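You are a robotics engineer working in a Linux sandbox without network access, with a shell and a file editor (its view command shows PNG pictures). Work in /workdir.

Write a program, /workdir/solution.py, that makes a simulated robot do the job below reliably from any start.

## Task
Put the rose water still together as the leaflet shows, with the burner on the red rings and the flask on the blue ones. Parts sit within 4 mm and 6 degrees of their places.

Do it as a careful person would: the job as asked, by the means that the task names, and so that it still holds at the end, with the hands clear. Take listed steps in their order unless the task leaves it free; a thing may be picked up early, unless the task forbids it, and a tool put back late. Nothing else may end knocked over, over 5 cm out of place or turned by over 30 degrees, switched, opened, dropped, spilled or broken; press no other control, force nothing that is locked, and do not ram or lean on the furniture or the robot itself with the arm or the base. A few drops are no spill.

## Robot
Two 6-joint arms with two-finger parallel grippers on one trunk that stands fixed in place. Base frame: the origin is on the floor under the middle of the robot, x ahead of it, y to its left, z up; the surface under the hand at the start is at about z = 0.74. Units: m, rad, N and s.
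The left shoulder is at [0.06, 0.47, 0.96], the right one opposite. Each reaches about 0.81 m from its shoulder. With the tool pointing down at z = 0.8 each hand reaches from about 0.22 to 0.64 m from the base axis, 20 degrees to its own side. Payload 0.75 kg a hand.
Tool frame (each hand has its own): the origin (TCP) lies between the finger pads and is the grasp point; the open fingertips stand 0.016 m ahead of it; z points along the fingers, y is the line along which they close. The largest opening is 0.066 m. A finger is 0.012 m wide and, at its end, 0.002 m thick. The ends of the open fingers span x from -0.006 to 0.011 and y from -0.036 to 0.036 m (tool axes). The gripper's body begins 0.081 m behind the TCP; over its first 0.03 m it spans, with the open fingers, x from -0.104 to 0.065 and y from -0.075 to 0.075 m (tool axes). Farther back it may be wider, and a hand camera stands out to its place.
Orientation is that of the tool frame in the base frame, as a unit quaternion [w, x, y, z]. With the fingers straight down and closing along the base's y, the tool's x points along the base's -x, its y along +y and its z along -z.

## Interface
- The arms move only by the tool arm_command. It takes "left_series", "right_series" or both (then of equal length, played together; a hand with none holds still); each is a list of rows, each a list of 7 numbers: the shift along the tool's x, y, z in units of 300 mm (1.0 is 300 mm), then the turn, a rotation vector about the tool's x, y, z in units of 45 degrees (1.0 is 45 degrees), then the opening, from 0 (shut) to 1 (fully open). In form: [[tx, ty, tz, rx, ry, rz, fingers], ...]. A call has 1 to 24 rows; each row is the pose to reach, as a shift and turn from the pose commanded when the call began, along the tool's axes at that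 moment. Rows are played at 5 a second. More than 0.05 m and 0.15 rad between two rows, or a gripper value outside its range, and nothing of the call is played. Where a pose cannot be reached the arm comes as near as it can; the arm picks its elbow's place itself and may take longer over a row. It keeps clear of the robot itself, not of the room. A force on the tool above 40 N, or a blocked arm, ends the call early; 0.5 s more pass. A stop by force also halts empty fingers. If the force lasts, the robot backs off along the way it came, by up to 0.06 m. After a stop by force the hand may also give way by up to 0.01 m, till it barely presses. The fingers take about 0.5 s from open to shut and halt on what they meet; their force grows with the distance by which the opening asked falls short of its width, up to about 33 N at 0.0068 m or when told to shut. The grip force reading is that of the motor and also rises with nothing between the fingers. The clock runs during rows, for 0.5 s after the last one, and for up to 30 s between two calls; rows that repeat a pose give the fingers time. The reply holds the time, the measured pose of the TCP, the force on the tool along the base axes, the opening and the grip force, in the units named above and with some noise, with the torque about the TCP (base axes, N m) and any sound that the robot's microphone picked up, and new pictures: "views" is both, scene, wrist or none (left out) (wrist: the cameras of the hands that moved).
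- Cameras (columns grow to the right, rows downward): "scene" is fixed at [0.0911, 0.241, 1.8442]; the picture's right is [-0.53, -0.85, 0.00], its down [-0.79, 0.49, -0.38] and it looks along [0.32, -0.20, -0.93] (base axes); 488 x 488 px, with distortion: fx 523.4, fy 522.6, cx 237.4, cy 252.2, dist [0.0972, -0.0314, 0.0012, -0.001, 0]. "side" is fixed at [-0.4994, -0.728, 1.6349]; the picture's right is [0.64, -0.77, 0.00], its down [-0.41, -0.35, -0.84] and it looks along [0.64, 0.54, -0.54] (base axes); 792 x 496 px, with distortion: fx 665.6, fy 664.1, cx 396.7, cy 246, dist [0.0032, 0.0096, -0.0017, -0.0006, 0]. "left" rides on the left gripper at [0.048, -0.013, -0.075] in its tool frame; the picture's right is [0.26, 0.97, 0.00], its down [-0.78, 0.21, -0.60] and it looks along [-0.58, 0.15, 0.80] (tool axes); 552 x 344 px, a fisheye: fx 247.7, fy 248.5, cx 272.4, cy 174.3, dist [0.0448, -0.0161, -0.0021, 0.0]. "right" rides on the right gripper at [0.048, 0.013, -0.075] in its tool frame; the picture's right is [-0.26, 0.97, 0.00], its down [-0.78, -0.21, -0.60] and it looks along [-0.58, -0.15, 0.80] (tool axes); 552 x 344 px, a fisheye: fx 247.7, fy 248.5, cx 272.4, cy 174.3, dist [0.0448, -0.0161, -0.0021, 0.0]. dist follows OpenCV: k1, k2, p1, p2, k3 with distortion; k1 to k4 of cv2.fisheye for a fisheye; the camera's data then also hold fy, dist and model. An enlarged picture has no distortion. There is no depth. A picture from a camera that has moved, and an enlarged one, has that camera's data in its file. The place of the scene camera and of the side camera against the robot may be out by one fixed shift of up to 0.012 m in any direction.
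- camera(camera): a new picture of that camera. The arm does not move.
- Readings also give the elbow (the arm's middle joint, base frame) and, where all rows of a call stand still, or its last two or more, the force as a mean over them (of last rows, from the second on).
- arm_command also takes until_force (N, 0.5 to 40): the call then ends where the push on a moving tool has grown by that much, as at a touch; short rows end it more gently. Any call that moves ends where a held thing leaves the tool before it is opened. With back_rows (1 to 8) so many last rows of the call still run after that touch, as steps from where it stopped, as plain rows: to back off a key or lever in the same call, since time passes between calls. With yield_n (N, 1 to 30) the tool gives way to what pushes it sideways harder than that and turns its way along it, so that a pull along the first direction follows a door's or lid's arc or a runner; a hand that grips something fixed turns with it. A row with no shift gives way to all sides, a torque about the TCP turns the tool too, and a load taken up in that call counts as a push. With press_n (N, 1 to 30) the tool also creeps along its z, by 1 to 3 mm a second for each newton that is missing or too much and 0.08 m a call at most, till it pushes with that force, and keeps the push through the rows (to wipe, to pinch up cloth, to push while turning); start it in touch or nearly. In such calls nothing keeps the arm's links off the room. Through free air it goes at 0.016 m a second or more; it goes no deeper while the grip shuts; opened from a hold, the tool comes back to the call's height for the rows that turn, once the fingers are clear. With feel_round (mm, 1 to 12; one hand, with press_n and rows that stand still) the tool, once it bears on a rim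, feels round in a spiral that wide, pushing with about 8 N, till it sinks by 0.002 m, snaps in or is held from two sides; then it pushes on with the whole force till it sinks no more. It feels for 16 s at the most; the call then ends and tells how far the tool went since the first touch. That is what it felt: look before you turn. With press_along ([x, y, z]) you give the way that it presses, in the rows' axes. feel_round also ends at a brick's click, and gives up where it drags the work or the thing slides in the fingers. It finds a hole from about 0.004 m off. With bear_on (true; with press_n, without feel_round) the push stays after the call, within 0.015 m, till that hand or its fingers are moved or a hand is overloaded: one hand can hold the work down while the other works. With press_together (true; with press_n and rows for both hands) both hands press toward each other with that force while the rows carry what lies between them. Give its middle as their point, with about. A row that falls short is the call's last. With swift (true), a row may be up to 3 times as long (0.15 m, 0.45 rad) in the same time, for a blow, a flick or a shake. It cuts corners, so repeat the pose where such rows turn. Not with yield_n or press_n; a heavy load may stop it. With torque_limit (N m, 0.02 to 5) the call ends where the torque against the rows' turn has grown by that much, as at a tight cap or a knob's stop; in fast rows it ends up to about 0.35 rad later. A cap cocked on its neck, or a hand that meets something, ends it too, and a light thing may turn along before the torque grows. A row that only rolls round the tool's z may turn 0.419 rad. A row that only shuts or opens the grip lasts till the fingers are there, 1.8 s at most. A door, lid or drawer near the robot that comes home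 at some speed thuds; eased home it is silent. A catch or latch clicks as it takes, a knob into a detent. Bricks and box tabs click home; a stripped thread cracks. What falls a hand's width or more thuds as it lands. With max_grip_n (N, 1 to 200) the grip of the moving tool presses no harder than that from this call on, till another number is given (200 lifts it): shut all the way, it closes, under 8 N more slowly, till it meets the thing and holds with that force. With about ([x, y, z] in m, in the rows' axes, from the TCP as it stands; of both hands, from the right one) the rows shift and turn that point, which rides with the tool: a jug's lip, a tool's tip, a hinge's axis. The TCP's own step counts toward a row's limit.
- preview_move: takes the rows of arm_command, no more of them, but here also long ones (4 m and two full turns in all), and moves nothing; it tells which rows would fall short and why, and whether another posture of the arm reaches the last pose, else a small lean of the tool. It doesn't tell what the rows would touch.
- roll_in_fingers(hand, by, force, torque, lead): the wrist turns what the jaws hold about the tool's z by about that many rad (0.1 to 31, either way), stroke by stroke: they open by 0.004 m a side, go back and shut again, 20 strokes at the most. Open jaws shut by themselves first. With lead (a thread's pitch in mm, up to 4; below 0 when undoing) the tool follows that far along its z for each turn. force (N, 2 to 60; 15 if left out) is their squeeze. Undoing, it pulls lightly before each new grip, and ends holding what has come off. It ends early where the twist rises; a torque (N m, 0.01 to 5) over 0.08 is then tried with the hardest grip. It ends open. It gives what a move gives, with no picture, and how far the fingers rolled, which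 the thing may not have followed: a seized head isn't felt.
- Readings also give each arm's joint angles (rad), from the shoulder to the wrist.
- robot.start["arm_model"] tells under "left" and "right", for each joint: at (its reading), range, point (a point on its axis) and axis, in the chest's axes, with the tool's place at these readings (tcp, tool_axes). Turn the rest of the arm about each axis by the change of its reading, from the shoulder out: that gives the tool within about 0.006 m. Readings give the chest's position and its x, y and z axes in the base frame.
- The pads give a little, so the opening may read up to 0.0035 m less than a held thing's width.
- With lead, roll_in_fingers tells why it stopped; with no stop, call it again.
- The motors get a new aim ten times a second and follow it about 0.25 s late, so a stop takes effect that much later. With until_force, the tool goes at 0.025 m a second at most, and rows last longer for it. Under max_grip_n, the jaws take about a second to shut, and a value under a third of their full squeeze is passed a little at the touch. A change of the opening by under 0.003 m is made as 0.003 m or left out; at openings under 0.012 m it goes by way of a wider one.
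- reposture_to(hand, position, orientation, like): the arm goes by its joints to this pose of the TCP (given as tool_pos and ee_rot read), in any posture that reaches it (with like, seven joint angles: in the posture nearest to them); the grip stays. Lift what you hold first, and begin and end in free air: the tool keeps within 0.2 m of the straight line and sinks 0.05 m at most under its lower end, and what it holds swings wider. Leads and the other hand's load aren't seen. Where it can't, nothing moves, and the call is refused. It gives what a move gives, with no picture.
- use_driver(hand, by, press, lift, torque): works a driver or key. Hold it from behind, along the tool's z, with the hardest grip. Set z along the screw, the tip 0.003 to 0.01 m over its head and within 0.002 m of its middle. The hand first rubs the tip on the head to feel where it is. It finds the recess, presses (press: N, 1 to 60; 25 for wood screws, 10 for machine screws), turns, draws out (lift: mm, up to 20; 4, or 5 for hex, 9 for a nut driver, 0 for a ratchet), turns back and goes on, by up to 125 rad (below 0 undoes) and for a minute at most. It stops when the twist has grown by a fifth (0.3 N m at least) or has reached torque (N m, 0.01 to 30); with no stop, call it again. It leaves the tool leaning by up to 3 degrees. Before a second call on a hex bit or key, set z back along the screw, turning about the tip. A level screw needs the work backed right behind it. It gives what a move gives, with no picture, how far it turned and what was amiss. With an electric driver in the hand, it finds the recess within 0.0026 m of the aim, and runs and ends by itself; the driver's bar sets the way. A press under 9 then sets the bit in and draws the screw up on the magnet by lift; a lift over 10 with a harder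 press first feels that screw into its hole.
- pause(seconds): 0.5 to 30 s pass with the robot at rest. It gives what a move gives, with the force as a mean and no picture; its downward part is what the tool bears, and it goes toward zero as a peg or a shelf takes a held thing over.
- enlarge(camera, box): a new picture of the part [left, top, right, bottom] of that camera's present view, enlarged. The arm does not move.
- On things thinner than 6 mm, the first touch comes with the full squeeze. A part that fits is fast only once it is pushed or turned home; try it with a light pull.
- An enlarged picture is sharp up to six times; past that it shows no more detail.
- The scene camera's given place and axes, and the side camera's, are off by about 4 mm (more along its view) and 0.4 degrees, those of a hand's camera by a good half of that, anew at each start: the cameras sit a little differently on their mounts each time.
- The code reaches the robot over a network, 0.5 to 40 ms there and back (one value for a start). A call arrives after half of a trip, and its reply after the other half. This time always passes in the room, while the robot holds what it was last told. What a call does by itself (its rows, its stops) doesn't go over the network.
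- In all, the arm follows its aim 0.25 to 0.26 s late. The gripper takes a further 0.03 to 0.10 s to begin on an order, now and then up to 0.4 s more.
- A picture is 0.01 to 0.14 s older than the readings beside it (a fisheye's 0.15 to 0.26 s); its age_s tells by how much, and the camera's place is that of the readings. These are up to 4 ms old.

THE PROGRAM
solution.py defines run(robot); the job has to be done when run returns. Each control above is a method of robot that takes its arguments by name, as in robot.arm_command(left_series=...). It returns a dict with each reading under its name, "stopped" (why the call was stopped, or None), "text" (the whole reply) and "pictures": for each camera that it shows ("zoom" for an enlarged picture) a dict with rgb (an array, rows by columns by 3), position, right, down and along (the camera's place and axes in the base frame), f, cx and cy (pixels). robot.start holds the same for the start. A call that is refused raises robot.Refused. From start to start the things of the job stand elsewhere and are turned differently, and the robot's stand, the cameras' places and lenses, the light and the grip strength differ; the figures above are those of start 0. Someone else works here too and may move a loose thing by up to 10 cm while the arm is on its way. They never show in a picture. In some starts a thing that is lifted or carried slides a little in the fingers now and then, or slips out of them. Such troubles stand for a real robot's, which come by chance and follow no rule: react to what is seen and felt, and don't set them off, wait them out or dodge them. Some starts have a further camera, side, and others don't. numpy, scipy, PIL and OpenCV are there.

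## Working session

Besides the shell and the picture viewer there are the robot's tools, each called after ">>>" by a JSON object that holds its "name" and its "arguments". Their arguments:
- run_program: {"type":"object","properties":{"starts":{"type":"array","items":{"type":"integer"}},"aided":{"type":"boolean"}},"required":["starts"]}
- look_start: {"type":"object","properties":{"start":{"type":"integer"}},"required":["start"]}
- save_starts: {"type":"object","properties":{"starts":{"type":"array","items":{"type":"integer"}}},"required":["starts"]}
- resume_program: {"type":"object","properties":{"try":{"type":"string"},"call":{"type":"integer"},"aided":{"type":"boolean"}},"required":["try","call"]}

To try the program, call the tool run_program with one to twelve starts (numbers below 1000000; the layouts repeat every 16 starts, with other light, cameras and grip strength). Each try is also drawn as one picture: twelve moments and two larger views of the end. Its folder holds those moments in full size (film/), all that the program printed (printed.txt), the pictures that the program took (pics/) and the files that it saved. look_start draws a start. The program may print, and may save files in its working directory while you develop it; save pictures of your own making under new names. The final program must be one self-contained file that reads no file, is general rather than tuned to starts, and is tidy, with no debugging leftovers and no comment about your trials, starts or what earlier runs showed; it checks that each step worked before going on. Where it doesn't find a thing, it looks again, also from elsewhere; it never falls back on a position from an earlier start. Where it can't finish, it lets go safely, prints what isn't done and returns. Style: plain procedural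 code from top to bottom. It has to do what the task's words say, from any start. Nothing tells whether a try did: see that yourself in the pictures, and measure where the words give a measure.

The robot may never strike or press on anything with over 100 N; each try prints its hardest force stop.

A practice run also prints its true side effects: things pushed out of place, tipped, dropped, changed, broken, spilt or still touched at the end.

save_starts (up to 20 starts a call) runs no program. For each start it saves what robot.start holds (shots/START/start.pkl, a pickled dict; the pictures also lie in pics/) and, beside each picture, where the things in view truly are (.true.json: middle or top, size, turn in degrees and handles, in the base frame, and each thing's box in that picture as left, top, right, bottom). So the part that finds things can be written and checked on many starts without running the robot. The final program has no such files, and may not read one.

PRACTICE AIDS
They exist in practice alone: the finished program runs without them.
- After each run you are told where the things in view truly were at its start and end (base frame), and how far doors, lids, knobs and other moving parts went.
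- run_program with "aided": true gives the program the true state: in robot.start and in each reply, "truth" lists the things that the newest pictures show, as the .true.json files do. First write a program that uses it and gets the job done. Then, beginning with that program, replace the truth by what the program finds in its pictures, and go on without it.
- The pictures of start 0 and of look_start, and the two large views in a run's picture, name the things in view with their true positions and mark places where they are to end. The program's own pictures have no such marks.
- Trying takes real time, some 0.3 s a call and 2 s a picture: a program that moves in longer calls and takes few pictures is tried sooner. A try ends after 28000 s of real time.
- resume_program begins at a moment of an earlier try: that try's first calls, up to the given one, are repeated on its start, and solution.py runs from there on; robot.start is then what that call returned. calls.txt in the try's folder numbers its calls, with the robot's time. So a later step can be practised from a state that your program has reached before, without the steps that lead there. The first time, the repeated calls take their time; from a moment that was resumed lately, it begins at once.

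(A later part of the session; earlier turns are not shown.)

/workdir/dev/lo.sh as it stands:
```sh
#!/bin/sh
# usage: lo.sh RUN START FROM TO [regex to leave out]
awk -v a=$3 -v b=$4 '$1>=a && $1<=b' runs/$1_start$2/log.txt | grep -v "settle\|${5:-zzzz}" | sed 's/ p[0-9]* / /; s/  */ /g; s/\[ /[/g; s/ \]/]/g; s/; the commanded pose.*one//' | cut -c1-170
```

>>> {"name": "run_program", "arguments": {"starts": [161,163,164,172,174,175,178,181,185,186], "aided": true}}

```text
start 161: the program ran to its end; ended at 813 s after 612 calls; force stops 0; side effects: none; picture: runs/031_start161/film.png
truly, at the start (base frame, m): still base middle [0.437, 0.058, 0.751], turned -90.0 degrees; spirit burner middle [0.304, 0.273, 0.767], turned -81.0 degrees; wick holder middle [0.28, 0.47, 0.755], turned 53.0 degrees; stove ring middle [0.353, 0.445, 0.783], turned -95.0 degrees; copper boiler middle [0.544, 0.424, 0.782], turned 129.0 degrees; brass column middle [0.363, 0.349, 0.776], turned 116.0 degrees; petal basket middle [0.412, 0.264, 0.777], turned -95.0 degrees; onion dome middle [0.514, 0.285, 0.779], turned -95.0 degrees; blue flask middle [0.245, -0.183, 0.759], turned 82.0 degrees; small funnel middle [0.331, -0.103, 0.757], turned 112.0 degrees; tripod middle [0.503, -0.354, 0.795], turned -90.0 degrees; cooling bucket middle [0.458, -0.153, 0.785], turned 123.0 degrees; cooling coil middle [0.39, -0.276, 0.801], turned 122.0 degrees; swan neck pipe middle [0.55, -0.219, 0.797], turned -90.0 degrees; thermometer middle [0.388, -0.39, 0.764], turned -140.0 degrees; boiler board middle [0.43, 0.358, 0.752], turned -95.0 degrees
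truly, at the end (base frame, m): still base middle [0.437, 0.058, 0.751], turned -90.0 degrees; spirit burner middle [0.438, 0.122, 0.773], turned -89.0 degrees; wick holder middle [0.438, 0.122, 0.793], turned 31.0 degrees; stove ring middle [0.437, 0.123, 0.789], turned -15.0 degrees; copper boiler middle [0.437, 0.122, 0.847], turned 93.0 degrees; brass column middle [0.437, 0.123, 0.896], turned 88.0 degrees; petal basket middle [0.437, 0.122, 0.909], turned -116.0 degrees; onion dome middle [0.436, 0.123, 0.943], turned -115.0 degrees; blue flask middle [0.437, -0.011, 0.781], turned -23.0 degrees; small funnel middle [0.436, -0.012, 0.811], turned 106.0 degrees; tripod middle [0.436, -0.011, 0.801], turned -90.0 degrees; cooling bucket middle [0.435, -0.011, 0.875], turned 140.0 degrees; cooling coil middle [0.436, -0.011, 0.884], turned -124.0 degrees; swan neck pipe middle [0.436, 0.055, 0.967], turned -91.0 degrees; thermometer middle [0.437, 0.122, 1.01], turned 6.0 degrees
Looking again, as the flask cannot be seated as it is held.
The still is put together.
calls 612 real 1496 cpu 228 rss 437

start 163: the program ran to its end; ended at 944 s after 681 calls; force stops 0; side effects: none; picture: runs/031_start163/film.png
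truly, at the start (base frame, m): still base middle [0.539, 0.042, 0.751], turned -91.0 degrees; spirit burner middle [0.384, 0.254, 0.767], turned -91.0 degrees; wick holder middle [0.33, 0.247, 0.755], turned -7.0 degrees; stove ring middle [0.402, 0.466, 0.783], turned -151.0 degrees; copper boiler middle [0.559, 0.476, 0.782], turned 140.0 degrees; brass column middle [0.574, 0.361, 0.776], turned 6.0 degrees; petal basket middle [0.462, 0.321, 0.777], turned -174.0 degrees; onion dome middle [0.579, 0.277, 0.779], turned -91.0 degrees; blue flask middle [0.361, -0.155, 0.775], turned -11.0 degrees; small funnel middle [0.335, -0.237, 0.757], turned 133.0 degrees; tripod middle [0.476, -0.278, 0.795], turned -10.0 degrees; cooling bucket middle [0.366, -0.058, 0.775], turned -148.0 degrees; cooling coil middle [0.384, -0.476, 0.771], turned 1.0 degrees; swan neck pipe middle [0.6, -0.219, 0.797], turned -90.0 degrees; thermometer middle [0.706, -0.314, 0.755], turned 33.0 degrees; boiler board middle [0.491, 0.344, 0.752], turned -91.0 degrees
truly, at the end (base frame, m): still base middle [0.461, 0.036, 0.751], turned -80.0 degrees; stove ring middle [0.45, 0.1, 0.789], turned 161.0 degrees; copper boiler middle [0.449, 0.1, 0.847], turned 89.0 degrees; brass column middle [0.449, 0.099, 0.896], turned -28.0 degrees; petal basket middle [0.449, 0.099, 0.909], turned 169.0 degrees; onion dome middle [0.449, 0.1, 0.943], turned -65.0 degrees; blue flask middle [0.473, -0.033, 0.781], turned 60.0 degrees; small funnel middle [0.473, -0.033, 0.811], turned -177.0 degrees; tripod middle [0.472, -0.032, 0.801], turned 38.0 degrees; cooling bucket middle [0.472, -0.032, 0.875], turned -152.0 degrees; cooling coil middle [0.473, -0.031, 0.884], turned 121.0 degrees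; swan neck pipe middle [0.461, 0.034, 0.967], turned -80.0 degrees; thermometer middle [0.45, 0.101, 1.01], turned 145.0 degrees
Looking again, as stopped in row 7 (left hand): the held thing left the tool; the commanded pose is now the measured one.
The still is put together.
calls 681 real 1675 cpu 283 rss 436

start 164: the program ran to its end; ended at 831 s after 591 calls; force stops 0; side effects: none; picture: runs/031_start164/film.png
truly, at the start (base frame, m): still base middle [0.426, 0.039, 0.751], turned 13.0 degrees; spirit burner middle [0.335, 0.234, 0.767], turned 145.0 degrees; wick holder middle [0.388, 0.48, 0.755], turned -79.0 degrees; stove ring middle [0.337, 0.414, 0.783], turned -92.0 degrees; copper boiler middle [0.533, 0.394, 0.782], turned 2.0 degrees; brass column middle [0.394, 0.327, 0.776], turned -92.0 degrees; petal basket middle [0.406, 0.236, 0.777], turned -92.0 degrees; onion dome middle [0.531, 0.254, 0.779], turned 98.0 degrees; blue flask middle [0.243, -0.147, 0.76], turned 96.0 degrees; small funnel middle [0.372, -0.228, 0.767], turned -96.0 degrees; tripod middle [0.508, -0.348, 0.795], turned -89.0 degrees; cooling bucket middle [0.407, -0.15, 0.785], turned 93.0 degrees; cooling coil middle [0.283, -0.378, 0.791], turned 176.0 degrees; swan neck pipe middle [0.553, -0.213, 0.797], turned -89.0 degrees; thermometer middle [0.41, -0.351, 0.764], turned -87.0 degrees; boiler board middle [0.419, 0.331, 0.752], turned -92.0 degrees
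truly, at the end (base frame, m): still base middle [0.41, 0.012, 0.751], turned 9.0 degrees; spirit burner middle [0.347, 0.002, 0.773], turned 121.0 degrees; stove ring middle [0.347, 0.001, 0.789], turned -16.0 degrees; copper boiler middle [0.347, 0.001, 0.847], turned -53.0 degrees; brass column middle [0.348, 0.001, 0.896], turned -136.0 degrees; petal basket middle [0.348, 0.0, 0.909], turned 167.0 degrees; onion dome middle [0.347, 0.001, 0.943], turned 53.0 degrees; blue flask middle [0.479, 0.022, 0.781], turned 127.0 degrees; small funnel middle [0.479, 0.022, 0.811], turned -141.0 degrees; tripod middle [0.479, 0.023, 0.801], turned -111.0 degrees; cooling bucket middle [0.478, 0.023, 0.875], turned 42.0 degrees; cooling coil middle [0.478, 0.023, 0.884], turned 105.0 degrees; swan neck pipe middle [0.413, 0.012, 0.967], turned 10.0 degrees; thermometer middle [0.347, 0.001, 1.01], turned -145.0 degrees
The still is put together.
calls 591 real 1509 cpu 223 rss 398

start 172: the program ran to its end; ended at 730 s after 558 calls; force stops 0; side effects: none; picture: runs/031_start172/film.png
truly, at the start (base frame, m): still base middle [0.513, 0.042, 0.751], turned -98.0 degrees; spirit burner middle [0.352, 0.259, 0.767], turned 66.0 degrees; wick holder middle [0.331, 0.319, 0.755], turned -165.0 degrees; stove ring middle [0.435, 0.455, 0.783], turned 49.0 degrees; copper boiler middle [0.621, 0.493, 0.779], turned -86.0 degrees; brass column middle [0.463, 0.333, 0.776], turned -90.0 degrees; petal basket middle [0.452, 0.233, 0.777], turned 67.0 degrees; onion dome middle [0.545, 0.308, 0.779], turned -49.0 degrees; blue flask middle [0.383, -0.103, 0.769], turned -4.0 degrees; small funnel middle [0.364, -0.197, 0.767], turned -35.0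 degrees; tripod middle [0.553, -0.354, 0.795], turned -90.0 degrees; cooling bucket middle [0.517, -0.171, 0.785], turned -157.0 degrees; cooling coil middle [0.44, -0.311, 0.801], turned -78.0 degrees; swan neck pipe middle [0.6, -0.219, 0.797], turned -90.0 degrees; thermometer middle [0.648, -0.329, 0.754], turned -23.0 degrees; cooler board middle [0.488, -0.262, 0.771], turned -90.0 degrees
truly, at the end (base frame, m): still base middle [0.486, 0.023, 0.751], turned -89.0 degrees; spirit burner middle [0.485, 0.086, 0.773], turned -48.0 degrees; wick holder middle [0.485, 0.086, 0.793], turned -69.0 degrees; stove ring middle [0.484, 0.087, 0.789], turned -5.0 degrees; copper boiler middle [0.485, 0.087, 0.847], turned -157.0 degrees; brass column middle [0.485, 0.086, 0.896], turned -109.0 degrees; petal basket middle [0.486, 0.085, 0.909], turned 53.0 degrees; onion dome middle [0.485, 0.086, 0.943], turned -75.0 degrees; blue flask middle [0.487, -0.048, 0.781], turned -35.0 degrees; small funnel middle [0.488, -0.048, 0.811], turned -123.0 degrees; tripod middle [0.488, -0.047, 0.801], turned -90.0 degrees; cooling bucket middle [0.488, -0.048, 0.875], turned -142.0 degrees; cooling coil middle [0.488, -0.048, 0.884], turned -143.0 degrees; swan neck pipe middle [0.487, 0.019, 0.967], turned -89.0 degrees; thermometer middle [0.486, 0.086, 1.01], turned -20.0 degrees
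The still is put together.
calls 558 real 1384 cpu 193 rss 400

start 174: the program ran to its end; ended at 908 s after 668 calls; force stops 0; side effects: still neck is still touched; picture: runs/031_start174/film.png
truly, at the start (base frame, m): still base middle [0.455, 0.098, 0.751], turned 176.0 degrees; spirit burner middle [0.325, 0.262, 0.767], turned 30.0 degrees; wick holder middle [0.464, 0.298, 0.765], turned -21.0 degrees; stove ring middle [0.294, 0.421, 0.783], turned 45.0 degrees; copper boiler middle [0.604, 0.44, 0.778], turned 120.0 degrees; brass column middle [0.406, 0.46, 0.776], turned -130.0 degrees; petal basket middle [0.468, 0.364, 0.777], turned 97.0 degrees; onion dome middle [0.464, 0.232, 0.779], turned -123.0 degrees; blue flask middle [0.436, -0.168, 0.775], turned -122.0 degrees; small funnel middle [0.33, -0.214, 0.767], turned -24.0 degrees; tripod middle [0.53, -0.368, 0.795], turned -160.0 degrees; cooling bucket middle [0.335, -0.051, 0.775], turned -168.0 degrees; cooling coil middle [0.454, -0.257, 0.801], turned 167.0 degrees; swan neck pipe middle [0.543, -0.22, 0.797], turned -87.0 degrees; thermometer middle [0.283, -0.334, 0.754], turned -62.0 degrees; cooler board middle [0.433, -0.269, 0.771], turned -87.0 degrees
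truly, at the end (base frame, m): still base middle [0.39, 0.096, 0.751], turned 176.0 degrees; spirit burner middle [0.454, 0.091, 0.773], turned 155.0 degrees; wick holder middle [0.454, 0.09, 0.793], turned -37.0 degrees; stove ring middle [0.454, 0.091, 0.789], turned 135.0 degrees; copper boiler middle [0.455, 0.091, 0.847], turned 80.0 degrees; brass column middle [0.454, 0.091, 0.896], turned -173.0 degrees; petal basket middle [0.454, 0.091, 0.909], turned 70.0 degrees; onion dome middle [0.454, 0.092, 0.943], turned -131.0 degrees; blue flask middle [0.32, 0.1, 0.781], turned -102.0 degrees; small funnel middle [0.32, 0.101, 0.811], turned 105.0 degrees; tripod middle [0.32, 0.1, 0.801], turned -64.0 degrees; cooling bucket middle [0.32, 0.1, 0.875], turned -167.0 degrees; cooling coil middle [0.319, 0.1, 0.884], turned 127.0 degrees; swan neck pipe middle [0.024, -0.255, 0.841], turned -118.0 degrees; thermometer middle [0.283, -0.334, 0.754], turned -62.0 degrees
Looking again, as the base is not seen where it should be.
Looking again, as the pipe does not go in.
Looking again, as the pipe cannot be put down as it is held.
Looking again, as the pipe cannot be put down as it is held.
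Looking again, as the pipe cannot be put down as it is held.
Looking again, as the pipe cannot be put down as it is held.
Looking again, as the pipe cannot be put down as it is held.
Looking again, as the pipe cannot be put down as it is held.
Looking again, as the pipe cannot be put down as it is held.
Looking again, as the pipe cannot be put down as it is held.
Looking again, as the pipe cannot be put down as it is held.
Looking again, as the pipe cannot be put down as it is held.
Looking again, as the pipe cannot be put down as it is held.
Looking again, as the pipe cannot be put down as it is held.
Looking again, as the pipe cannot be put down as it is held.
Looking again, as the pipe cannot be put down as it is held.
Looking again, as the pipe cannot be put down as it is held.
Looking again, as the pipe cannot be put down as it is held.
Looking again, as the pipe cannot be put down as it is held.
Looking again, as the pipe cannot be put down as it is held.
Looking again, as the pipe cannot be put down as it is held.
Looking again, as the pipe cannot be put down as it is held.
Looking again, as the pipe cannot be put down as it is held.
Looking again, as the pipe cannot be put down as it is held.
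Looking again, as the pipe cannot be put down as it is held.
Looking again, as the pipe cannot be put down as it is held.
Looking again, as the pipe cannot be put down as it is held.
The right hand is not clear, as the pipe cannot be put down as it is held.
Not done; these parts are not in place: pipe, thermometer
calls 668 real 1755 cpu 228 rss 420

start 175: the program ran to its end; ended at 726 s after 549 calls; force stops 0; side effects: none; picture: runs/031_start175/film.png
truly, at the start (base frame, m): still base middle [0.535, 0.032, 0.751], turned -88.0 degrees; spirit burner middle [0.515, 0.337, 0.767], turned -90.0 degrees; wick holder middle [0.564, 0.334, 0.765], turned 79.0 degrees; stove ring middle [0.341, 0.472, 0.779], turned -10.0 degrees; copper boiler middle [0.649, 0.429, 0.779], turned -163.0 degrees; brass column middle [0.458, 0.471, 0.776], turned 159.0 degrees; petal basket middle [0.367, 0.358, 0.777], turned 35.0 degrees; onion dome middle [0.516, 0.234, 0.779], turned 68.0 degrees; blue flask middle [0.36, -0.132, 0.775], turned 60.0 degrees; small funnel middle [0.339, -0.058, 0.757], turned 167.0 degrees; tripod middle [0.568, -0.373, 0.795], turned -8.0 degrees; cooling bucket middle [0.526, -0.171, 0.785], turned 170.0 degrees; cooling coil middle [0.413, -0.309, 0.801], turned -97.0 degrees; swan neck pipe middle [0.594, -0.241, 0.797], turned -94.0 degrees; thermometer middle [0.43, -0.374, 0.764], turned 70.0 degrees; boiler board middle [0.488, 0.338, 0.752], turned -90.0 degrees
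truly, at the end (base frame, m): still base middle [0.476, 0.033, 0.751], turned -72.0 degrees; spirit burner middle [0.455, 0.094, 0.773], turned -128.0 degrees; wick holder middle [0.455, 0.095, 0.793], turned 47.0 degrees; stove ring middle [0.455, 0.094, 0.789], turned 166.0 degrees; copper boiler middle [0.455, 0.094, 0.847], turned 154.0 degrees; brass column middle [0.454, 0.094, 0.896], turned 118.0 degrees; petal basket middle [0.455, 0.094, 0.909], turned 115.0 degrees; onion dome middle [0.454, 0.094, 0.943], turned 57.0 degrees; blue flask middle [0.498, -0.034, 0.781], turned 50.0 degrees; small funnel middle [0.497, -0.034, 0.811], turned 163.0 degrees; tripod middle [0.498, -0.032, 0.801], turned 49.0 degrees; cooling bucket middle [0.498, -0.033, 0.875], turned -178.0 degrees; cooling coil middle [0.497, -0.033, 0.884], turned -161.0 degrees; swan neck pipe middle [0.476, 0.031, 0.967], turned -71.0 degrees; thermometer middle [0.455, 0.094, 1.01], turned -156.0 degrees
The still is put together.
calls 549 real 1376 cpu 189 rss 418

start 178: the program ran to its end; ended at 763 s after 530 calls; force stops 0; side effects: none; picture: runs/031_start178/film.png
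truly, at the start (base frame, m): still base middle [0.451, -0.023, 0.751], turned -173.0 degrees; spirit burner middle [0.338, 0.235, 0.767], turned 25.0 degrees; wick holder middle [0.404, 0.487, 0.755], turned -137.0 degrees; stove ring middle [0.316, 0.463, 0.781], turned 74.0 degrees; copper boiler middle [0.545, 0.484, 0.781], turned 152.0 degrees; brass column middle [0.413, 0.333, 0.776], turned -90.0 degrees; petal basket middle [0.44, 0.255, 0.777], turned -179.0 degrees; onion dome middle [0.526, 0.307, 0.779], turned -166.0 degrees; blue flask middle [0.308, -0.162, 0.775], turned 18.0 degrees; small funnel middle [0.359, -0.242, 0.767], turned 47.0 degrees; tripod middle [0.5, -0.382, 0.795], turned 97.0 degrees; cooling bucket middle [0.443, -0.17, 0.785], turned -90.0 degrees; cooling coil middle [0.516, -0.248, 0.781], turned -78.0 degrees; swan neck pipe middle [0.55, -0.219, 0.797], turned -90.0 degrees; thermometer middle [0.308, -0.356, 0.764], turned 130.0 degrees; boiler board middle [0.438, 0.338, 0.752], turned -90.0 degrees
truly, at the end (base frame, m): still base middle [0.451, -0.023, 0.751], turned -173.0 degrees; spirit burner middle [0.514, -0.015, 0.773], turned -68.0 degrees; wick holder middle [0.515, -0.016, 0.793], turned 78.0 degrees; stove ring middle [0.515, -0.016, 0.789], turned -101.0 degrees; copper boiler middle [0.515, -0.016, 0.847], turned 31.0 degrees; brass column middle [0.515, -0.016, 0.896], turned 144.0 degrees; onion dome middle [0.514, -0.017, 0.943], turned 105.0 degrees; blue flask middle [0.381, -0.031, 0.781], turned 18.0 degrees; small funnel middle [0.381, -0.031, 0.811], turned -47.0 degrees; tripod middle [0.382, -0.03, 0.801], turned -174.0 degrees; cooling bucket middle [0.381, -0.029, 0.875], turned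 -80.0 degrees; cooling coil middle [0.381, -0.029, 0.884], turned -81.0 degrees; swan neck pipe middle [0.448, -0.022, 0.967], turned -175.0 degrees; thermometer middle [0.515, -0.016, 1.01], turned -103.0 degrees
The still is put together.
calls 530 real 1472 cpu 219 rss 355

start 181: the program ran to its end; ended at 737 s after 538 calls; force stops 0; side effects: none; picture: runs/031_start181/film.png
truly, at the start (base frame, m): still base middle [0.467, 0.031, 0.751], turned -95.0 degrees; spirit burner middle [0.27, 0.263, 0.764], turned -110.0 degrees; wick holder middle [0.584, 0.386, 0.75], turned 91.0 degrees; stove ring middle [0.361, 0.452, 0.783], turned 80.0 degrees; copper boiler middle [0.571, 0.481, 0.779], turned 35.0 degrees; brass column middle [0.414, 0.337, 0.776], turned 7.0 degrees; petal basket middle [0.419, 0.262, 0.777], turned -85.0 degrees; onion dome middle [0.502, 0.35, 0.779], turned 44.0 degrees; blue flask middle [0.333, -0.102, 0.768], turned 73.0 degrees; small funnel middle [0.318, -0.223, 0.768], turned 27.0 degrees; tripod middle [0.433, -0.37, 0.795], turned -95.0 degrees; cooling bucket middle [0.409, -0.23, 0.785], turned -149.0 degrees; cooling coil middle [0.349, -0.479, 0.771], turned -178.0 degrees; swan neck pipe middle [0.531, -0.235, 0.797], turned -93.0 degrees; thermometer middle [0.284, -0.282, 0.764], turned -160.0 degrees; boiler board middle [0.42, 0.357, 0.752], turned -85.0 degrees
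truly, at the end (base frame, m): still base middle [0.467, 0.031, 0.751], turned -95.0 degrees; spirit burner middle [0.472, 0.094, 0.773], turned 73.0 degrees; wick holder middle [0.472, 0.093, 0.793], turned 94.0 degrees; stove ring middle [0.472, 0.095, 0.789], turned -64.0 degrees; copper boiler middle [0.473, 0.094, 0.847], turned -19.0 degrees; brass column middle [0.473, 0.094, 0.896], turned -120.0 degrees; petal basket middle [0.473, 0.093, 0.909], turned 168.0 degrees; onion dome middle [0.473, 0.093, 0.943], turned 12.0 degrees; blue flask middle [0.461, -0.039, 0.781], turned 51.0 degrees; small funnel middle [0.461, -0.039, 0.811], turned -83.0 degrees; tripod middle [0.461, -0.039, 0.801], turned -95.0 degrees; cooling bucket middle [0.46, -0.04, 0.875], turned -117.0 degrees; cooling coil middle [0.46, -0.04, 0.884], turned 15.0 degrees; swan neck pipe middle [0.466, 0.026, 0.967], turned -96.0 degrees; thermometer middle [0.473, 0.093, 1.01], turned 120.0 degrees
The still is put together.
calls 538 real 1421 cpu 203 rss 416

start 185: the program ran to its end; ended at 727 s after 530 calls; force stops 0; side effects: none; picture: runs/031_start185/film.png
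truly, at the start (base frame, m): still base middle [0.39, 0.077, 0.751], turned -162.0 degrees; spirit burner middle [0.28, 0.312, 0.763], turned -62.0 degrees; wick holder middle [0.433, 0.401, 0.765], turned 43.0 degrees; stove ring middle [0.349, 0.45, 0.783], turned -171.0 degrees; copper boiler middle [0.563, 0.4, 0.782], turned 134.0 degrees; brass column middle [0.417, 0.334, 0.776], turned -91.0 degrees; petal basket middle [0.431, 0.244, 0.777], turned -91.0 degrees; onion dome middle [0.548, 0.239, 0.779], turned -127.0 degrees; blue flask middle [0.292, -0.074, 0.76], turned 176.0 degrees; small funnel middle [0.317, -0.179, 0.767], turned 107.0 degrees; tripod middle [0.413, -0.384, 0.795], turned -169.0 degrees; cooling bucket middle [0.427, -0.17, 0.785], turned -93.0 degrees; cooling coil middle [0.293, -0.463, 0.771], turned -3.0 degrees; swan neck pipe middle [0.532, -0.224, 0.797], turned -93.0 degrees; thermometer middle [0.474, -0.297, 0.764], turned -100.0 degrees; boiler board middle [0.442, 0.339, 0.752], turned -91.0 degrees
truly, at the end (base frame, m): still base middle [0.39, 0.077, 0.751], turned -162.0 degrees; spirit burner middle [0.452, 0.097, 0.773], turned 60.0 degrees; wick holder middle [0.452, 0.097, 0.793], turned 116.0 degrees; stove ring middle [0.451, 0.097, 0.789], turned -92.0 degrees; copper boiler middle [0.451, 0.097, 0.847], turned 92.0 degrees; brass column middle [0.452, 0.096, 0.896], turned -108.0 degrees; petal basket middle [0.452, 0.096, 0.909], turned -110.0 degrees; onion dome middle [0.451, 0.096, 0.943], turned -145.0 degrees; blue flask middle [0.325, 0.055, 0.781], turned -117.0 degrees; small funnel middle [0.324, 0.056, 0.811], turned 22.0 degrees; tripod middle [0.324, 0.056, 0.801], turned -162.0 degrees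; cooling bucket middle [0.325, 0.055, 0.875], turned -51.0 degrees; cooling coil middle [0.325, 0.055, 0.884], turned 162.0 degrees; swan neck pipe middle [0.388, 0.076, 0.967], turned -162.0 degrees; thermometer middle [0.452, 0.096, 1.01], turned 3.0 degrees; cooler board middle [0.418, -0.262, 0.771], turned -93.0 degrees
Looking again, as the bucket is not seen where it should be.
The still is put together.
calls 530 real 1415 cpu 218 rss 423

start 186: the program ran to its end; ended at 1731 s after 1101 calls; force stops 0; side effects: none; picture: runs/031_start186/film.png
truly, at the start (base frame, m): still base middle [0.536, 0.052, 0.751], turned 28.0 degrees; spirit burner middle [0.424, 0.261, 0.767], turned -92.0 degrees; wick holder middle [0.494, 0.44, 0.765], turned 88.0 degrees; stove ring middle [0.398, 0.42, 0.783], turned 33.0 degrees; copper boiler middle [0.634, 0.398, 0.782], turned 155.0 degrees; brass column middle [0.508, 0.345, 0.776], turned -92.0 degrees; petal basket middle [0.519, 0.254, 0.777], turned -92.0 degrees; onion dome middle [0.624, 0.249, 0.779], turned -53.0 degrees; blue flask middle [0.415, -0.146, 0.775], turned 155.0 degrees; small funnel middle [0.438, -0.237, 0.769], turned -90.0 degrees; tripod middle [0.662, -0.371, 0.795], turned 100.0 degrees; cooling bucket middle [0.543, -0.17, 0.785], turned -90.0 degrees; cooling coil middle [0.512, -0.325, 0.801], turned 6.0 degrees; swan neck pipe middle [0.65, -0.219, 0.797], turned -90.0 degrees; thermometer middle [0.387, -0.334, 0.754], turned -121.0 degrees; boiler board middle [0.533, 0.349, 0.752], turned -92.0 degrees
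truly, at the end (base frame, m): still base middle [0.479, -0.006, 0.751], turned 23.0 degrees; spirit burner middle [0.42, -0.031, 0.773], turned 160.0 degrees; wick holder middle [0.42, -0.031, 0.793], turned -63.0 degrees; stove ring middle [0.419, -0.031, 0.789], turned 105.0 degrees; copper boiler middle [0.42, -0.031, 0.847], turned 101.0 degrees; brass column middle [0.423, -0.029, 0.899], turned -52.0 degrees; petal basket middle [0.434, -0.025, 0.904], turned -131.0 degrees; onion dome middle [0.852, 0.407, 0.762], turned 39.0 degrees; blue flask middle [0.543, 0.022, 0.781], turned 27.0 degrees; small funnel middle [0.543, 0.022, 0.811], turned 54.0 degrees; tripod middle [0.542, 0.022, 0.801], turned 144.0 degrees; cooling bucket middle [0.542, 0.021, 0.875], turned -27.0 degrees; cooling coil middle [0.542, 0.021, 0.884], turned -31.0 degrees; swan neck pipe middle [0.424, 0.065, 0.754], turned 34.0 degrees; thermometer middle [0.387, -0.334, 0.754], turned -121.0 degrees; boiler board middle [0.533, 0.349, 0.752], turned -92.0 degrees
Looking again, as the pipe is not seen where it should be.
Looking again, as stopped in row 7 (right hand): the held thing left the tool; the commanded pose is now the measured one.
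Looking again, as the dome is not seen where it should be.
Looking again, as the dome is not seen where it should be.
Looking again, as the dome is not seen where it should be.
Looking again, as the dome is not seen where it should be.
obot, world, name, cameras, ROUGHLY, guesses=guesses)
  File "solution.py", line 1218, in sight
    views = [view for camera in cameras for view in close_up(robot, world, camera, point, radius)]
                                                    ~~~~~~~~^^^^^^^^^^^^^^^^^^^^^^^^^^^^^^^^^^^^^
  File "solution.py", line 1122, in close_up
    reply = robot.enlarge(camera=camera, box=[x - half, y - half, x + half, y + half])
  File "solution.py", line 2348, in f
    if DEV['n']>LIMIT: raise RuntimeError('call limit')
                       ^^^^^^^^^^^^^^^^^^^^^^^^^^^^^^^^
RuntimeError: call limit

calls 1101 real 2655 cpu 705 rss 471
```

```bash
cd /workdir; n=$(grep "DONE coil" runs/031_start174/log.txt | head -1 | cut -d' ' -f1); dev/lo.sh 031 174 $((n-6)) $((n+62)) | cut -c1-150; grep "TROUBLE" runs/031_start174/log.txt | head -4
```

```text
503 see coil r0.46/126 l0.50/60 d [-0.8 -0.3 0.3] [2.5 -0.4 3.8] hands 0.3 0.2 off [1.4 3.7 1.1] 0.7 err [5.2 0.7 0.5] tilt 1/2
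503 open_hand right
506 glide [-0.2 -0.2 -0.5] F [8.8, 18.5, 0.1]
508 see coil r0.44/128 l0.49/71 d [-1. -0.4 0.1] [0.4 -0.6 -0.5] hands 0.5 0.7 off [0.6 3.3 1.4] 1.3 err [5.2 1.3 0.6] tilt 1/0
508 DONE coil err [5.2 1.3 0.6] tilt 1/0 lost real 1336 cpu 201
508 PLAN pipe right w10 lean 46 at [550. -219. 799.] tilt 1
508 approach right pipe
511 around right [-0.4 0.5 -1.1 -0.2 3.9 -2.9]
512 see pipe r0.84/125 d [-0.2 -0.1 0.5] [-0.1 0.4 0.1] hands 0.0 0.0 err [6.2 1.1 2.7] tilt 1/0
512 GRASP pipe right tilt 46 w 0.01 q [0.2 0.9 1.1 0.8 1.4 -1.7]
513 glide [0.4 -0.6 -0.7] F [-12.7, -3.8, 1.9]
514 see pipe r0.84/110 d [-0. -0. -0.2] [-0. 0. -0.] hands 0.0 0.0 err [6.2 1.1 2.5] tilt 1/0
515 glide [-0.6 -0.6 -1.7] F [-1.2, -1.3, 3.1]
516 glide [0.3 -0.2 -1.3] F [-19.1, -3.5, 2.4]
518 width 8.7 of 10 32.9
518 lift right pipe
519 glide [-0.5 -0.7 -3.5] F [-1.6, 0.0, -7.9]
520 see pipe r0.85/65 d [0.1 -0.4 0.1] [0.1 -0.8 -0.6] hands 0.0 0.0 err [6.5 1.2 1.6] tilt 0/0
520 insert right pipe
524 see pipe r0.61/68 l0.73/214 d [-0.4 -0.4 0.6] [0.7 0.3 -0.2] hands 1.6 1.1 off [-1.1 -0.9 23.2] 1.0 err [3.3 -0.2 2.] tilt 1/1
526 see dome l0.75/92 r0.73/52 d [0.2 -0.2 -0.1] [-0. 0.2 0.] hands 0.3 0.4 off [-1.1 -0.1 -0.] 0.5 err [3.1 0.1 0.4] tilt 0/0
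527 see bucket l0.71/141 d [-0.1 0. 0.1] [0.1 0.1 0.] hands 0.6 0.0 err [3.5 0. -0.1] tilt 0/0
528 glide [-1.1 1. -4.2] F [10.4, 29.7, 4.2]
530 see pipe r0.63/66 l0.73/214 d [0.3 0.1 0.1] [-0.4 -0. 0.1] hands 2.7 0.3 off [-1.5 1.2 11.5] 0.5 err [3.3 0.3 1.9] tilt 1/1
531 glide [0.4 0.5 -0.7] F [-7.9, -25.5, -6.5]
532 glide [0.1 0.4 6.8] F [8.8, 27.9, 7.4]
534 see pipe r0.65/65 l0.75/213 d [0.5 -0. -0.3] [0. 0.7 0.2] hands 1.1 0.1 off [-1.1 1.8 10.4] 1.4 err [2.7 -0.1 1.8] tilt 1/1
535 glide [-0.6 -0.2 -2.9] F [-7.9, -25.2, -7.0]
537 see pipe r0.62/66 l0.72/214 d [0.1 -0.2 0.2] [0.6 -0.1 -0.3] hands 0.8 0.2 off [-1.6 -0.7 12.7] 0.9 err [3.3 -0.4 1.1] tilt 1/1
538 glide [-0.1 0.4 -1.3] F [9.1, 28.8, 3.4]
539 glide [-0.6 -0.2 6.2] F [8.4, 25.3, 4.2]
541 see pipe r0.65/65 l0.74/214 d [0.4 -0.1 -0.4] [0.1 1. -0.1] hands 0.5 0.2 off [-1.5 1. 10.1] 1.2 err [2.4 0.7 1.4] tilt 1/1
542 glide [-1.9 0.9 -2.] F [-7.5, -25.1, -5.7]
544 see pipe r0.64/66 l0.73/213 d [0.1 -0.1 -0.1] [0.3 -0. -0.2] hands 0.3 0.0 off [-2.8 0.7 13.6] 0.5 err [3. 0.1 1.] tilt 1/1
545 glide [-1.4 1.1 0.4] F [5.7, 21.1, 1.5]
546 glide [-1.7 1.1 -0.6] F [7.6, 27.5, 3.2]
547 glide [-0.5 0.4 -0.3] F [5.2, 16.0, 0.1]
548 glide [-0.6 -0.1 6.6] F [7.3, 20.7, 3.8]
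550 see pipe r0.65/67 l0.73/214 d [0.1 -0.2 -0.1] [0.4 0.5 -0.2] hands 0.4 0.2 off [-0.9 1.1 10.4] 1.0 err [2.7 0.3 1.8] tilt 1/1
551 glide [-1.3 0.5 -2.] F [-7.7, -25.6, -7.1]
553 see pipe r0.65/66 l0.73/215 d [0.3 -0.1 -0.1] [0.3 0.7 -0.1] hands 0.4 0.2 off [-2.5 0.5 13.5] 0.9 err [2.4 0.4 0.8] tilt 1/1
554 glide [-1.1 0.4 -1.1] F [10.0, 29.0, 4.5]
555 glide [-1.6 0.2 -1.1] F [4.7, 14.0, -0.6]
556 glide [-0.9 0.4 0.2] F [-3.6, -5.7, -0.2]
557 glide [-0.1 -0.2 -1.8] F [-6.8, -25.1, -6.0]
558 glide [-0.4 -0.3 6.1] F [8.3, 25.9, 5.2]
560 see pipe r0.62/65 l0.74/214 d [0.5 -0.3 0.] [0.4 1. -0.3] hands 0.1 0.2 off [-1.6 0.3 9.8] 1.0 err [2.5 0.2 1.2] tilt 1/1
561 glide [-1.3 0.3 -3.4] F [-7.2, -26.0, -6.0]
561 insert right pipe
563 see pipe r0.62/68 l0.74/215 d [-0.1 -0.4 -0.1] [0.7 -0.1 -0.3] hands 0.2 0.3 off [-2. -0.3 20.6] 0.9 err [2.8 0.1 0.8] tilt 1/1
565 see dome l0.71/91 r0.67/51 d [0. 0.2 0.3] [-0.3 0. -0.] hands 0.8 0.2 off [-0.9 0.3 0.1] 0.8 err [4. 0.5 0.4] tilt 1/0
566 see bucket l0.69/140 d [-0.1 0.3 0.3] [0.2 0.2 -0.] hands 2.0 0.0 err [3.1 -0.5 -0.3] tilt 1/0
567 glide [-1.8 1.3 -3.3] F [8.6, 27.8, 2.8]
569 see pipe r0.65/67 l0.73/213 d [0. 0.1 -0.5] [-0.2 0.1 -0.1] hands 0.6 0.1 off [-3.1 1.2 12.5] 0.6 err [2.5 -0.6 2.2] tilt 1/1
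570 glide [-1.4 -0.3 -0.9] F [-7.5, -24.1, -5.0]
73 p57 TROUBLE in lose the base is not seen where it should be
604 p305 TROUBLE in advance the pipe does not go in
608 p306 TROUBLE in set_down the pipe cannot be put down as it is held
612 p307 TROUBLE in set_down the pipe cannot be put down as it is held
```

```bash
cd /workdir && grep "TROUBLE\|PLAN\|SURVEY\|DONE\|MOVED" runs/031_start186/log.txt | tail -n +28 | cut -c1-150 | head -40
```

```text
444 p225  PLAN funnel  right w38 lean 46  at [ 422. -240.  769.] tilt 2
482 p240 DONE funnel err [-17.5  -3.4  -0.4] tilt 0/0 lost  real 1267 cpu 209
485 p240 SURVEY lost set()
515 p261 SURVEYED lost set() seated ['burner', 'wick', 'stove', 'boiler', 'column', 'basket', 'dome', 'flask', 'funnel'] cpu 224
515 p261  PLAN tripod  right w12 lean 37  at [ 646. -374.  795.] tilt 1
549 p274 DONE tripod err [-15.9  -4.   -0.2] tilt 0/0 lost  real 1388 cpu 230
549 p274  PLAN bucket  right w3 lean 38  at [ 526. -173.  786.] tilt 0
577 p288 DONE bucket err [-17.1  -2.5  -0. ] tilt 0/0 lost  real 1439 cpu 234
577 p288  PLAN coil  right w16 lean 44  at [ 495. -328.  801.] tilt 1
581 p290  PLAN coil  right w16 lean 45  at [ 494. -330.  801.] tilt 0
612 p303 DONE coil err [-15.   -0.9  -0.3] tilt 3/0 lost  real 1522 cpu 251
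612 p303  PLAN pipe  right w10 lean 32  at [ 633. -222.  801.] tilt 0
651 p323 TROUBLE in lose the pipe is not seen where it should be
653 p323 SURVEY lost {'pipe'}
722 p375 SURVEYED lost {'pipe'} seated ['burner', 'wick', 'stove', 'boiler', 'column', 'basket', 'dome', 'flask', 'funnel', 'tripod', 'bucket', 'coil'
724 p375 SURVEY lost {'pipe'}
757 p399 SURVEYED lost set() seated ['burner', 'wick', 'stove', 'boiler', 'column', 'basket', 'dome', 'flask', 'funnel', 'tripod', 'bucket', 'coil'] c
761 p402  PLAN pipe  right w10 lean 43  at [457. -17. 955.] tilt 17
772 p406 TROUBLE in play stopped in row 7 (right hand): the held thing left the tool; the commanded pose is now the measured one
774 p406 SURVEY lost {'pipe'}
848 p463 SURVEYED lost set() seated ['burner', 'wick', 'stove', 'boiler', 'column', 'basket', 'flask', 'funnel', 'tripod', 'bucket', 'coil'] cpu 459
848 p463 TROUBLE in lose the dome is not seen where it should be
850 p463 SURVEY lost {'dome'}
923 p520 SURVEYED lost set() seated ['burner', 'wick', 'stove', 'boiler', 'column', 'basket', 'flask', 'funnel', 'tripod', 'bucket', 'coil'] cpu 536
923 p520 TROUBLE in lose the dome is not seen where it should be
925 p520 SURVEY lost {'dome'}
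998 p577 SURVEYED lost set() seated ['burner', 'wick', 'stove', 'boiler', 'column', 'basket', 'flask', 'funnel', 'tripod', 'bucket', 'coil'] cpu 614
998 p577 TROUBLE in lose the dome is not seen where it should be
1000 p577 SURVEY lost {'dome'}
1073 p634 SURVEYED lost set() seated ['burner', 'wick', 'stove', 'boiler', 'column', 'basket', 'flask', 'funnel', 'tripod', 'bucket', 'coil'] cpu 691
1073 p634 TROUBLE in lose the dome is not seen where it should be
1075 p634 SURVEY lost {'dome'}
```

```bash
cd /workdir && dev/lo.sh 031 174 470 508 glide | cut -c1-150; echo; dev/lo.sh 031 186 577 653 | cut -c1-150
```

```text
470 see bucket l0.64/211 r0.73/188 d [0. 1. -0.1] [-0.6 0. -0.] hands 0.7 0.2 off [0.3 0.3 0.8] 0.2 err [3.5 -0.1 -0.6] tilt 0/0
470 DONE bucket err [3.5 -0.1 -0.6] tilt 0/0 lost real 1241 cpu 187
470 PLAN coil right w16 lean 29 at [460. -257. 801.] tilt 1
470 approach right coil
473 around left [-0.4 -0.1 -0.5 -3.3 -0.7 3.8]
476 around right [0.3 0.1 0.3 -1.4 3.3 0.2]
477 see coil r0.61/166 d [0.1 0. 0.3] [1.1 0.2 0.7] hands 0.0 0.1 err [6.4 -0.1 0.1] tilt 0/0
477 GRASP coil right tilt 30 w 0.016 q [0.3 0.5 1.7 0.7 1. -1.9]
479 see coil r0.59/161 d [-0.1 -0.3 0.1] [0. -0.1 0.4] hands 0.0 0.0 err [6.2 -0.4 0.1] tilt 0/0
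482 width 16.3 of 16 33.2
482 lift right coil
484 see coil r0.60/160 d [-0.3 -0.4 0.3] [0.5 -0.3 -0.2] hands 0.0 0.1 err [6. 0. -0.3] tilt 0/0
484 insert right coil
487 see coil r0.55/160 l0.62/170 d [0.3 0. 0.4] [0. 0.2 0.] hands 3.0 1.7 off [1.1 -1.2 90.5] 0.8 err [3. -0.2 -0.6] tilt 1/1
489 see bucket l0.72/152 r0.73/41 d [-0.2 0.2 0.3] [-0.1 -0.2 0.] hands 1.2 0.8 off [0.3 -0.4 0.7] 0.2 err [3.5 -0.6 0.3] tilt 0/0
497 see coil r0.49/138 l0.51/100 d [-0.3 -0.1 0.1] [0.2 -0.3 0.5] hands 0.6 1.0 off [-1.2 -0.4 19.7] 0.6 err [3.9 -0.9 0.] tilt 1/1
503 see coil r0.46/126 l0.50/60 d [-0.8 -0.3 0.3] [2.5 -0.4 3.8] hands 0.3 0.2 off [1.4 3.7 1.1] 0.7 err [5.2 0.7 0.5] tilt 1/2
503 open_hand right
508 see coil r0.44/128 l0.49/71 d [-1. -0.4 0.1] [0.4 -0.6 -0.5] hands 0.5 0.7 off [0.6 3.3 1.4] 1.3 err [5.2 1.3 0.6] tilt 1/0
508 DONE coil err [5.2 1.3 0.6] tilt 1/0 lost real 1336 cpu 201
508 PLAN pipe right w10 lean 46 at [550. -219. 799.] tilt 1
508 approach right pipe

577 see bucket r0.65/182 l0.74/182 d [-1. -0.6 -0.] [0.1 -0.2 0.] hands 0.2 0.6 off [-0.3 -0. 0.8] 0.1 err [-17.1 -2.5 -0.] tilt 0/0
577 DONE bucket err [-17.1 -2.5 -0.] tilt 0/0 lost real 1439 cpu 234
577 PLAN coil right w16 lean 44 at [495. -328. 801.] tilt 1
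577 approach right coil
580 around right [-0.4 0.6 0.6 -0.4 0. -1.]
581 see coil r0.70/157 d [-0.4 -1. 1.] [2.1 -0.5 -33.8] hands 0.0 0.4 err [-17.5 -4.6 0.9] tilt 0/0
581 PLAN coil right w16 lean 45 at [494. -330. 801.] tilt 0
581 approach right coil
583 around right [-0.4 -0.3 1.5 -2.2 1.3 -2.8]
584 see coil r0.71/158 d [-0.1 -0.1 0.6] [0. -0. 1.6] hands 0.0 0.0 err [-18.1 -4.9 2.] tilt 0/0
584 GRASP coil right tilt 45 w 0.016 q [0. 0.6 1.7 0.9 1.1 -2.1]
585 glide [0.2 -0.1 -1.] F [-12.3, -0.9, 1.3]
586 see coil r0.71/154 d [0. -0.3 0.] [-0.1 -0.1 0.7] hands 0.0 0.0 err [-17.9 -4.7 1.5] tilt 0/0
587 glide [0.6 -0.5 -0.4] F [-9.0, -0.3, 2.7]
589 width 16.5 of 16 21.0
589 lift right coil
590 glide [-1.6 -0.5 -4.3] F [-0.8, 0.3, -8.2]
591 see coil r0.70/148 d [-0.3 -0.6 -0.] [-0.3 -0.1 0.3] hands 0.0 0.0 err [-18. -4.3 1.3] tilt 0/0
591 insert right coil
594 see coil r0.63/153 l0.59/159 d [0.6 -0.5 3.2] [-0.3 -1.4 -1.] hands 0.2 1.1 off [2.2 -0.1 83.1] 1.0 err [-17. -3.1 -0.9] tilt 1/1
595 see bucket l0.75/176 d [-0. 0.1 0.] [-0. -0. 0.] hands 0.0 0.0 err [-16.9 -2.8 -0.1] tilt 0/0
596 glide [-0.1 -0.6 -4.7] F [-17.4, -19.0, -7.9]
597 glide [-1. -0.5 -3.3] F [19.4, 21.0, 2.5]
598 glide [0.1 -0.3 -3.] F [15.4, 14.5, 1.6]
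599 glide [-0.2 -0.9 -4.3] F [4.2, 4.9, 4.9]
601 see coil r0.49/128 l0.58/80 d [-0.2 -0. 0.5] [0.3 -0.2 0.4] hands 0.0 0.2 off [0.3 -0.7 18.2] 0.1 err [-16.1 -3.6 -0.8] tilt 0/0
602 glide [-1.2 -0.7 -5.2] F [-12.7, -9.4, -1.1]
603 glide [-0.3 0. -2.6] F [-2.2, -2.6, -7.5]
604 glide [-0.7 -0.3 -2.] F [2.4, 2.5, 1.8]
605 glide [0.3 0.9 1.4] F [6.9, 5.6, 7.9]
607 see coil r0.50/111 l0.49/44 d [-1.7 0. 1.2] [0.2 -2.5 0.1] hands 0.1 0.1 off [3.5 4.5 0.8] 2.7 err [-14.7 -1.4 -0.1] tilt 3/1
607 open_hand right
610 glide [-0.4 -1. 1.3] F [15.7, 15.4, 0.8]
612 see coil r0.53/113 l0.51/57 d [-0.3 -0.4 -0.2] [0.4 -0.3 0.5] hands 0.1 0.2 off [3.3 4.3 0.6] 3.2 err [-15. -0.9 -0.3] tilt 3/0
612 DONE coil err [-15. -0.9 -0.3] tilt 3/0 lost real 1522 cpu 251
612 PLAN pipe right w10 lean 32 at [633. -222. 801.] tilt 0
612 approach right pipe
616 around right [0.6 0.5 -0.9 -2.3 3.6 0.3]
617 see pipe r0.83/154 d [0.1 -0.6 -0.3] [0. 0. 0.] hands 0.0 0.0 err [-15.8 -3.3 3.] tilt 0/0
617 GRASP pipe right tilt 32 w 0.01 q [0.6 1.1 0.7 -0.6 1.2 2.4]
618 glide [-0.4 1.1 -2.5] F [-18.9, -12.5, 1.5]
619 see pipe r0.83/138 d [0. 0.1 0.] [0.1 0. 0.] hands 0.0 0.0 err [-15.8 -3.1 3.] tilt 0/0
620 glide [-0.3 -0. -1.8] F [-20.5, -12.0, 2.2]
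621 glide [0.1 -0. -0.3] F [17.4, 11.5, -4.1]
623 width 8.9 of 10 20.9
623 lift right pipe
624 glide [-1.3 0.1 -4.1] F [-2.7, -2.7, -6.5]
625 see pipe r0.83/91 d [-0.1 0.9 0.2] [0.9 0.6 -0.2] hands 0.0 0.0 err [-16.8 -2.6 1.8] tilt 1/1
625 insert right pipe
629 see pipe r0.75/90 l0.74/220 d [-0.2 0.2 -0.] [-0.3 -0.1 0.3] hands 0.3 0.3 off [-0.4 -2.5 20.9] 0.5 err [-16.5 -3.3 2.4] tilt 0/1
631 NOTSEEN dome l0.25/94 r0.27/42 d [0. 0. 0.] [0. 0. 0.] hands 0.0 0.0 off [1.2 0.5 -0.1] 0.6 err [-446.7 -439.2 181.4] tilt 1/121
633 see dome r0.46/63 l0.28/99 d [6.4 3. 1.9] [0.5 -2.9 -0.] hands 0.2 0.4 off [5.4 -6.8 1.8] 3.1 err [-443.6 -447.6 182.4] tilt 3/121
635 see bucket l0.73/171 r0.80/104 d [-0.2 0.1 0.] [0. -0.2 0.] hands 0.4 0.4 off [-0.5 -0.7 0.8] 0.3 err [-16.2 -3. 0.2] tilt 0/0
636 glide [0.3 -0.7 -5.7] F [-18.7, -15.7, -6.1]
638 see pipe r0.73/104 l0.75/212 d [-0.8 -0.8 3.7] [1.8 -4.6 -1.] hands 0.5 1.7 off [4.3 0.2 4.1] 5.2 err [-16.6 -2.5 1.3] tilt 5/5
639 glide [0.3 -0.7 -2.7] F [-17.5, -12.8, -6.9]
640 glide [0.4 -0.6 -2.6] F [2.1, 0.1, -4.3]
641 glide [0.2 -0.6 -1.5] F [22.2, 18.1, 5.8]
642 glide [-0.5 -0.1 -2.] F [10.9, 8.3, -0.9]
644 see pipe r0.71/95 l0.76/194 d [-0.3 0.2 0.1] [-0.3 -1. 0.] hands 0.6 0.2 off [0.2 0.6 -3.9] 1.0 err [-15.9 -2.1 1.] tilt 1/1
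644 open_hand right
647 glide [0.6 -0.9 1.9] F [5.7, 5.0, -2.8]
649 NOTSEEN pipe r0.20/145 l0.13/200 d [0. 0. 0.] [0. 0. 0.] hands 0.0 0.0 off [0.2 0.6 -3.9] 1.0 err [-4.9 4.9 20.] tilt 1/17
651 NOTSEEN pipe l0.13/200 r0.21/145 d [0. 0. 0.] [0. 0. 0.] hands 0.0 0.0 off [0.2 0.6 -3.9] 1.0 err [-4.9 4.9 20.] tilt 1/17
651 TROUBLE in lose the pipe is not seen where it should be
651 free_hand left
652 free_hand right
653 SURVEY lost {'pipe'}
653 park left
```

```bash
cd /workdir && python dev/sn.py 4 420 31:174:483,489,508
```

```text
(no output)
```

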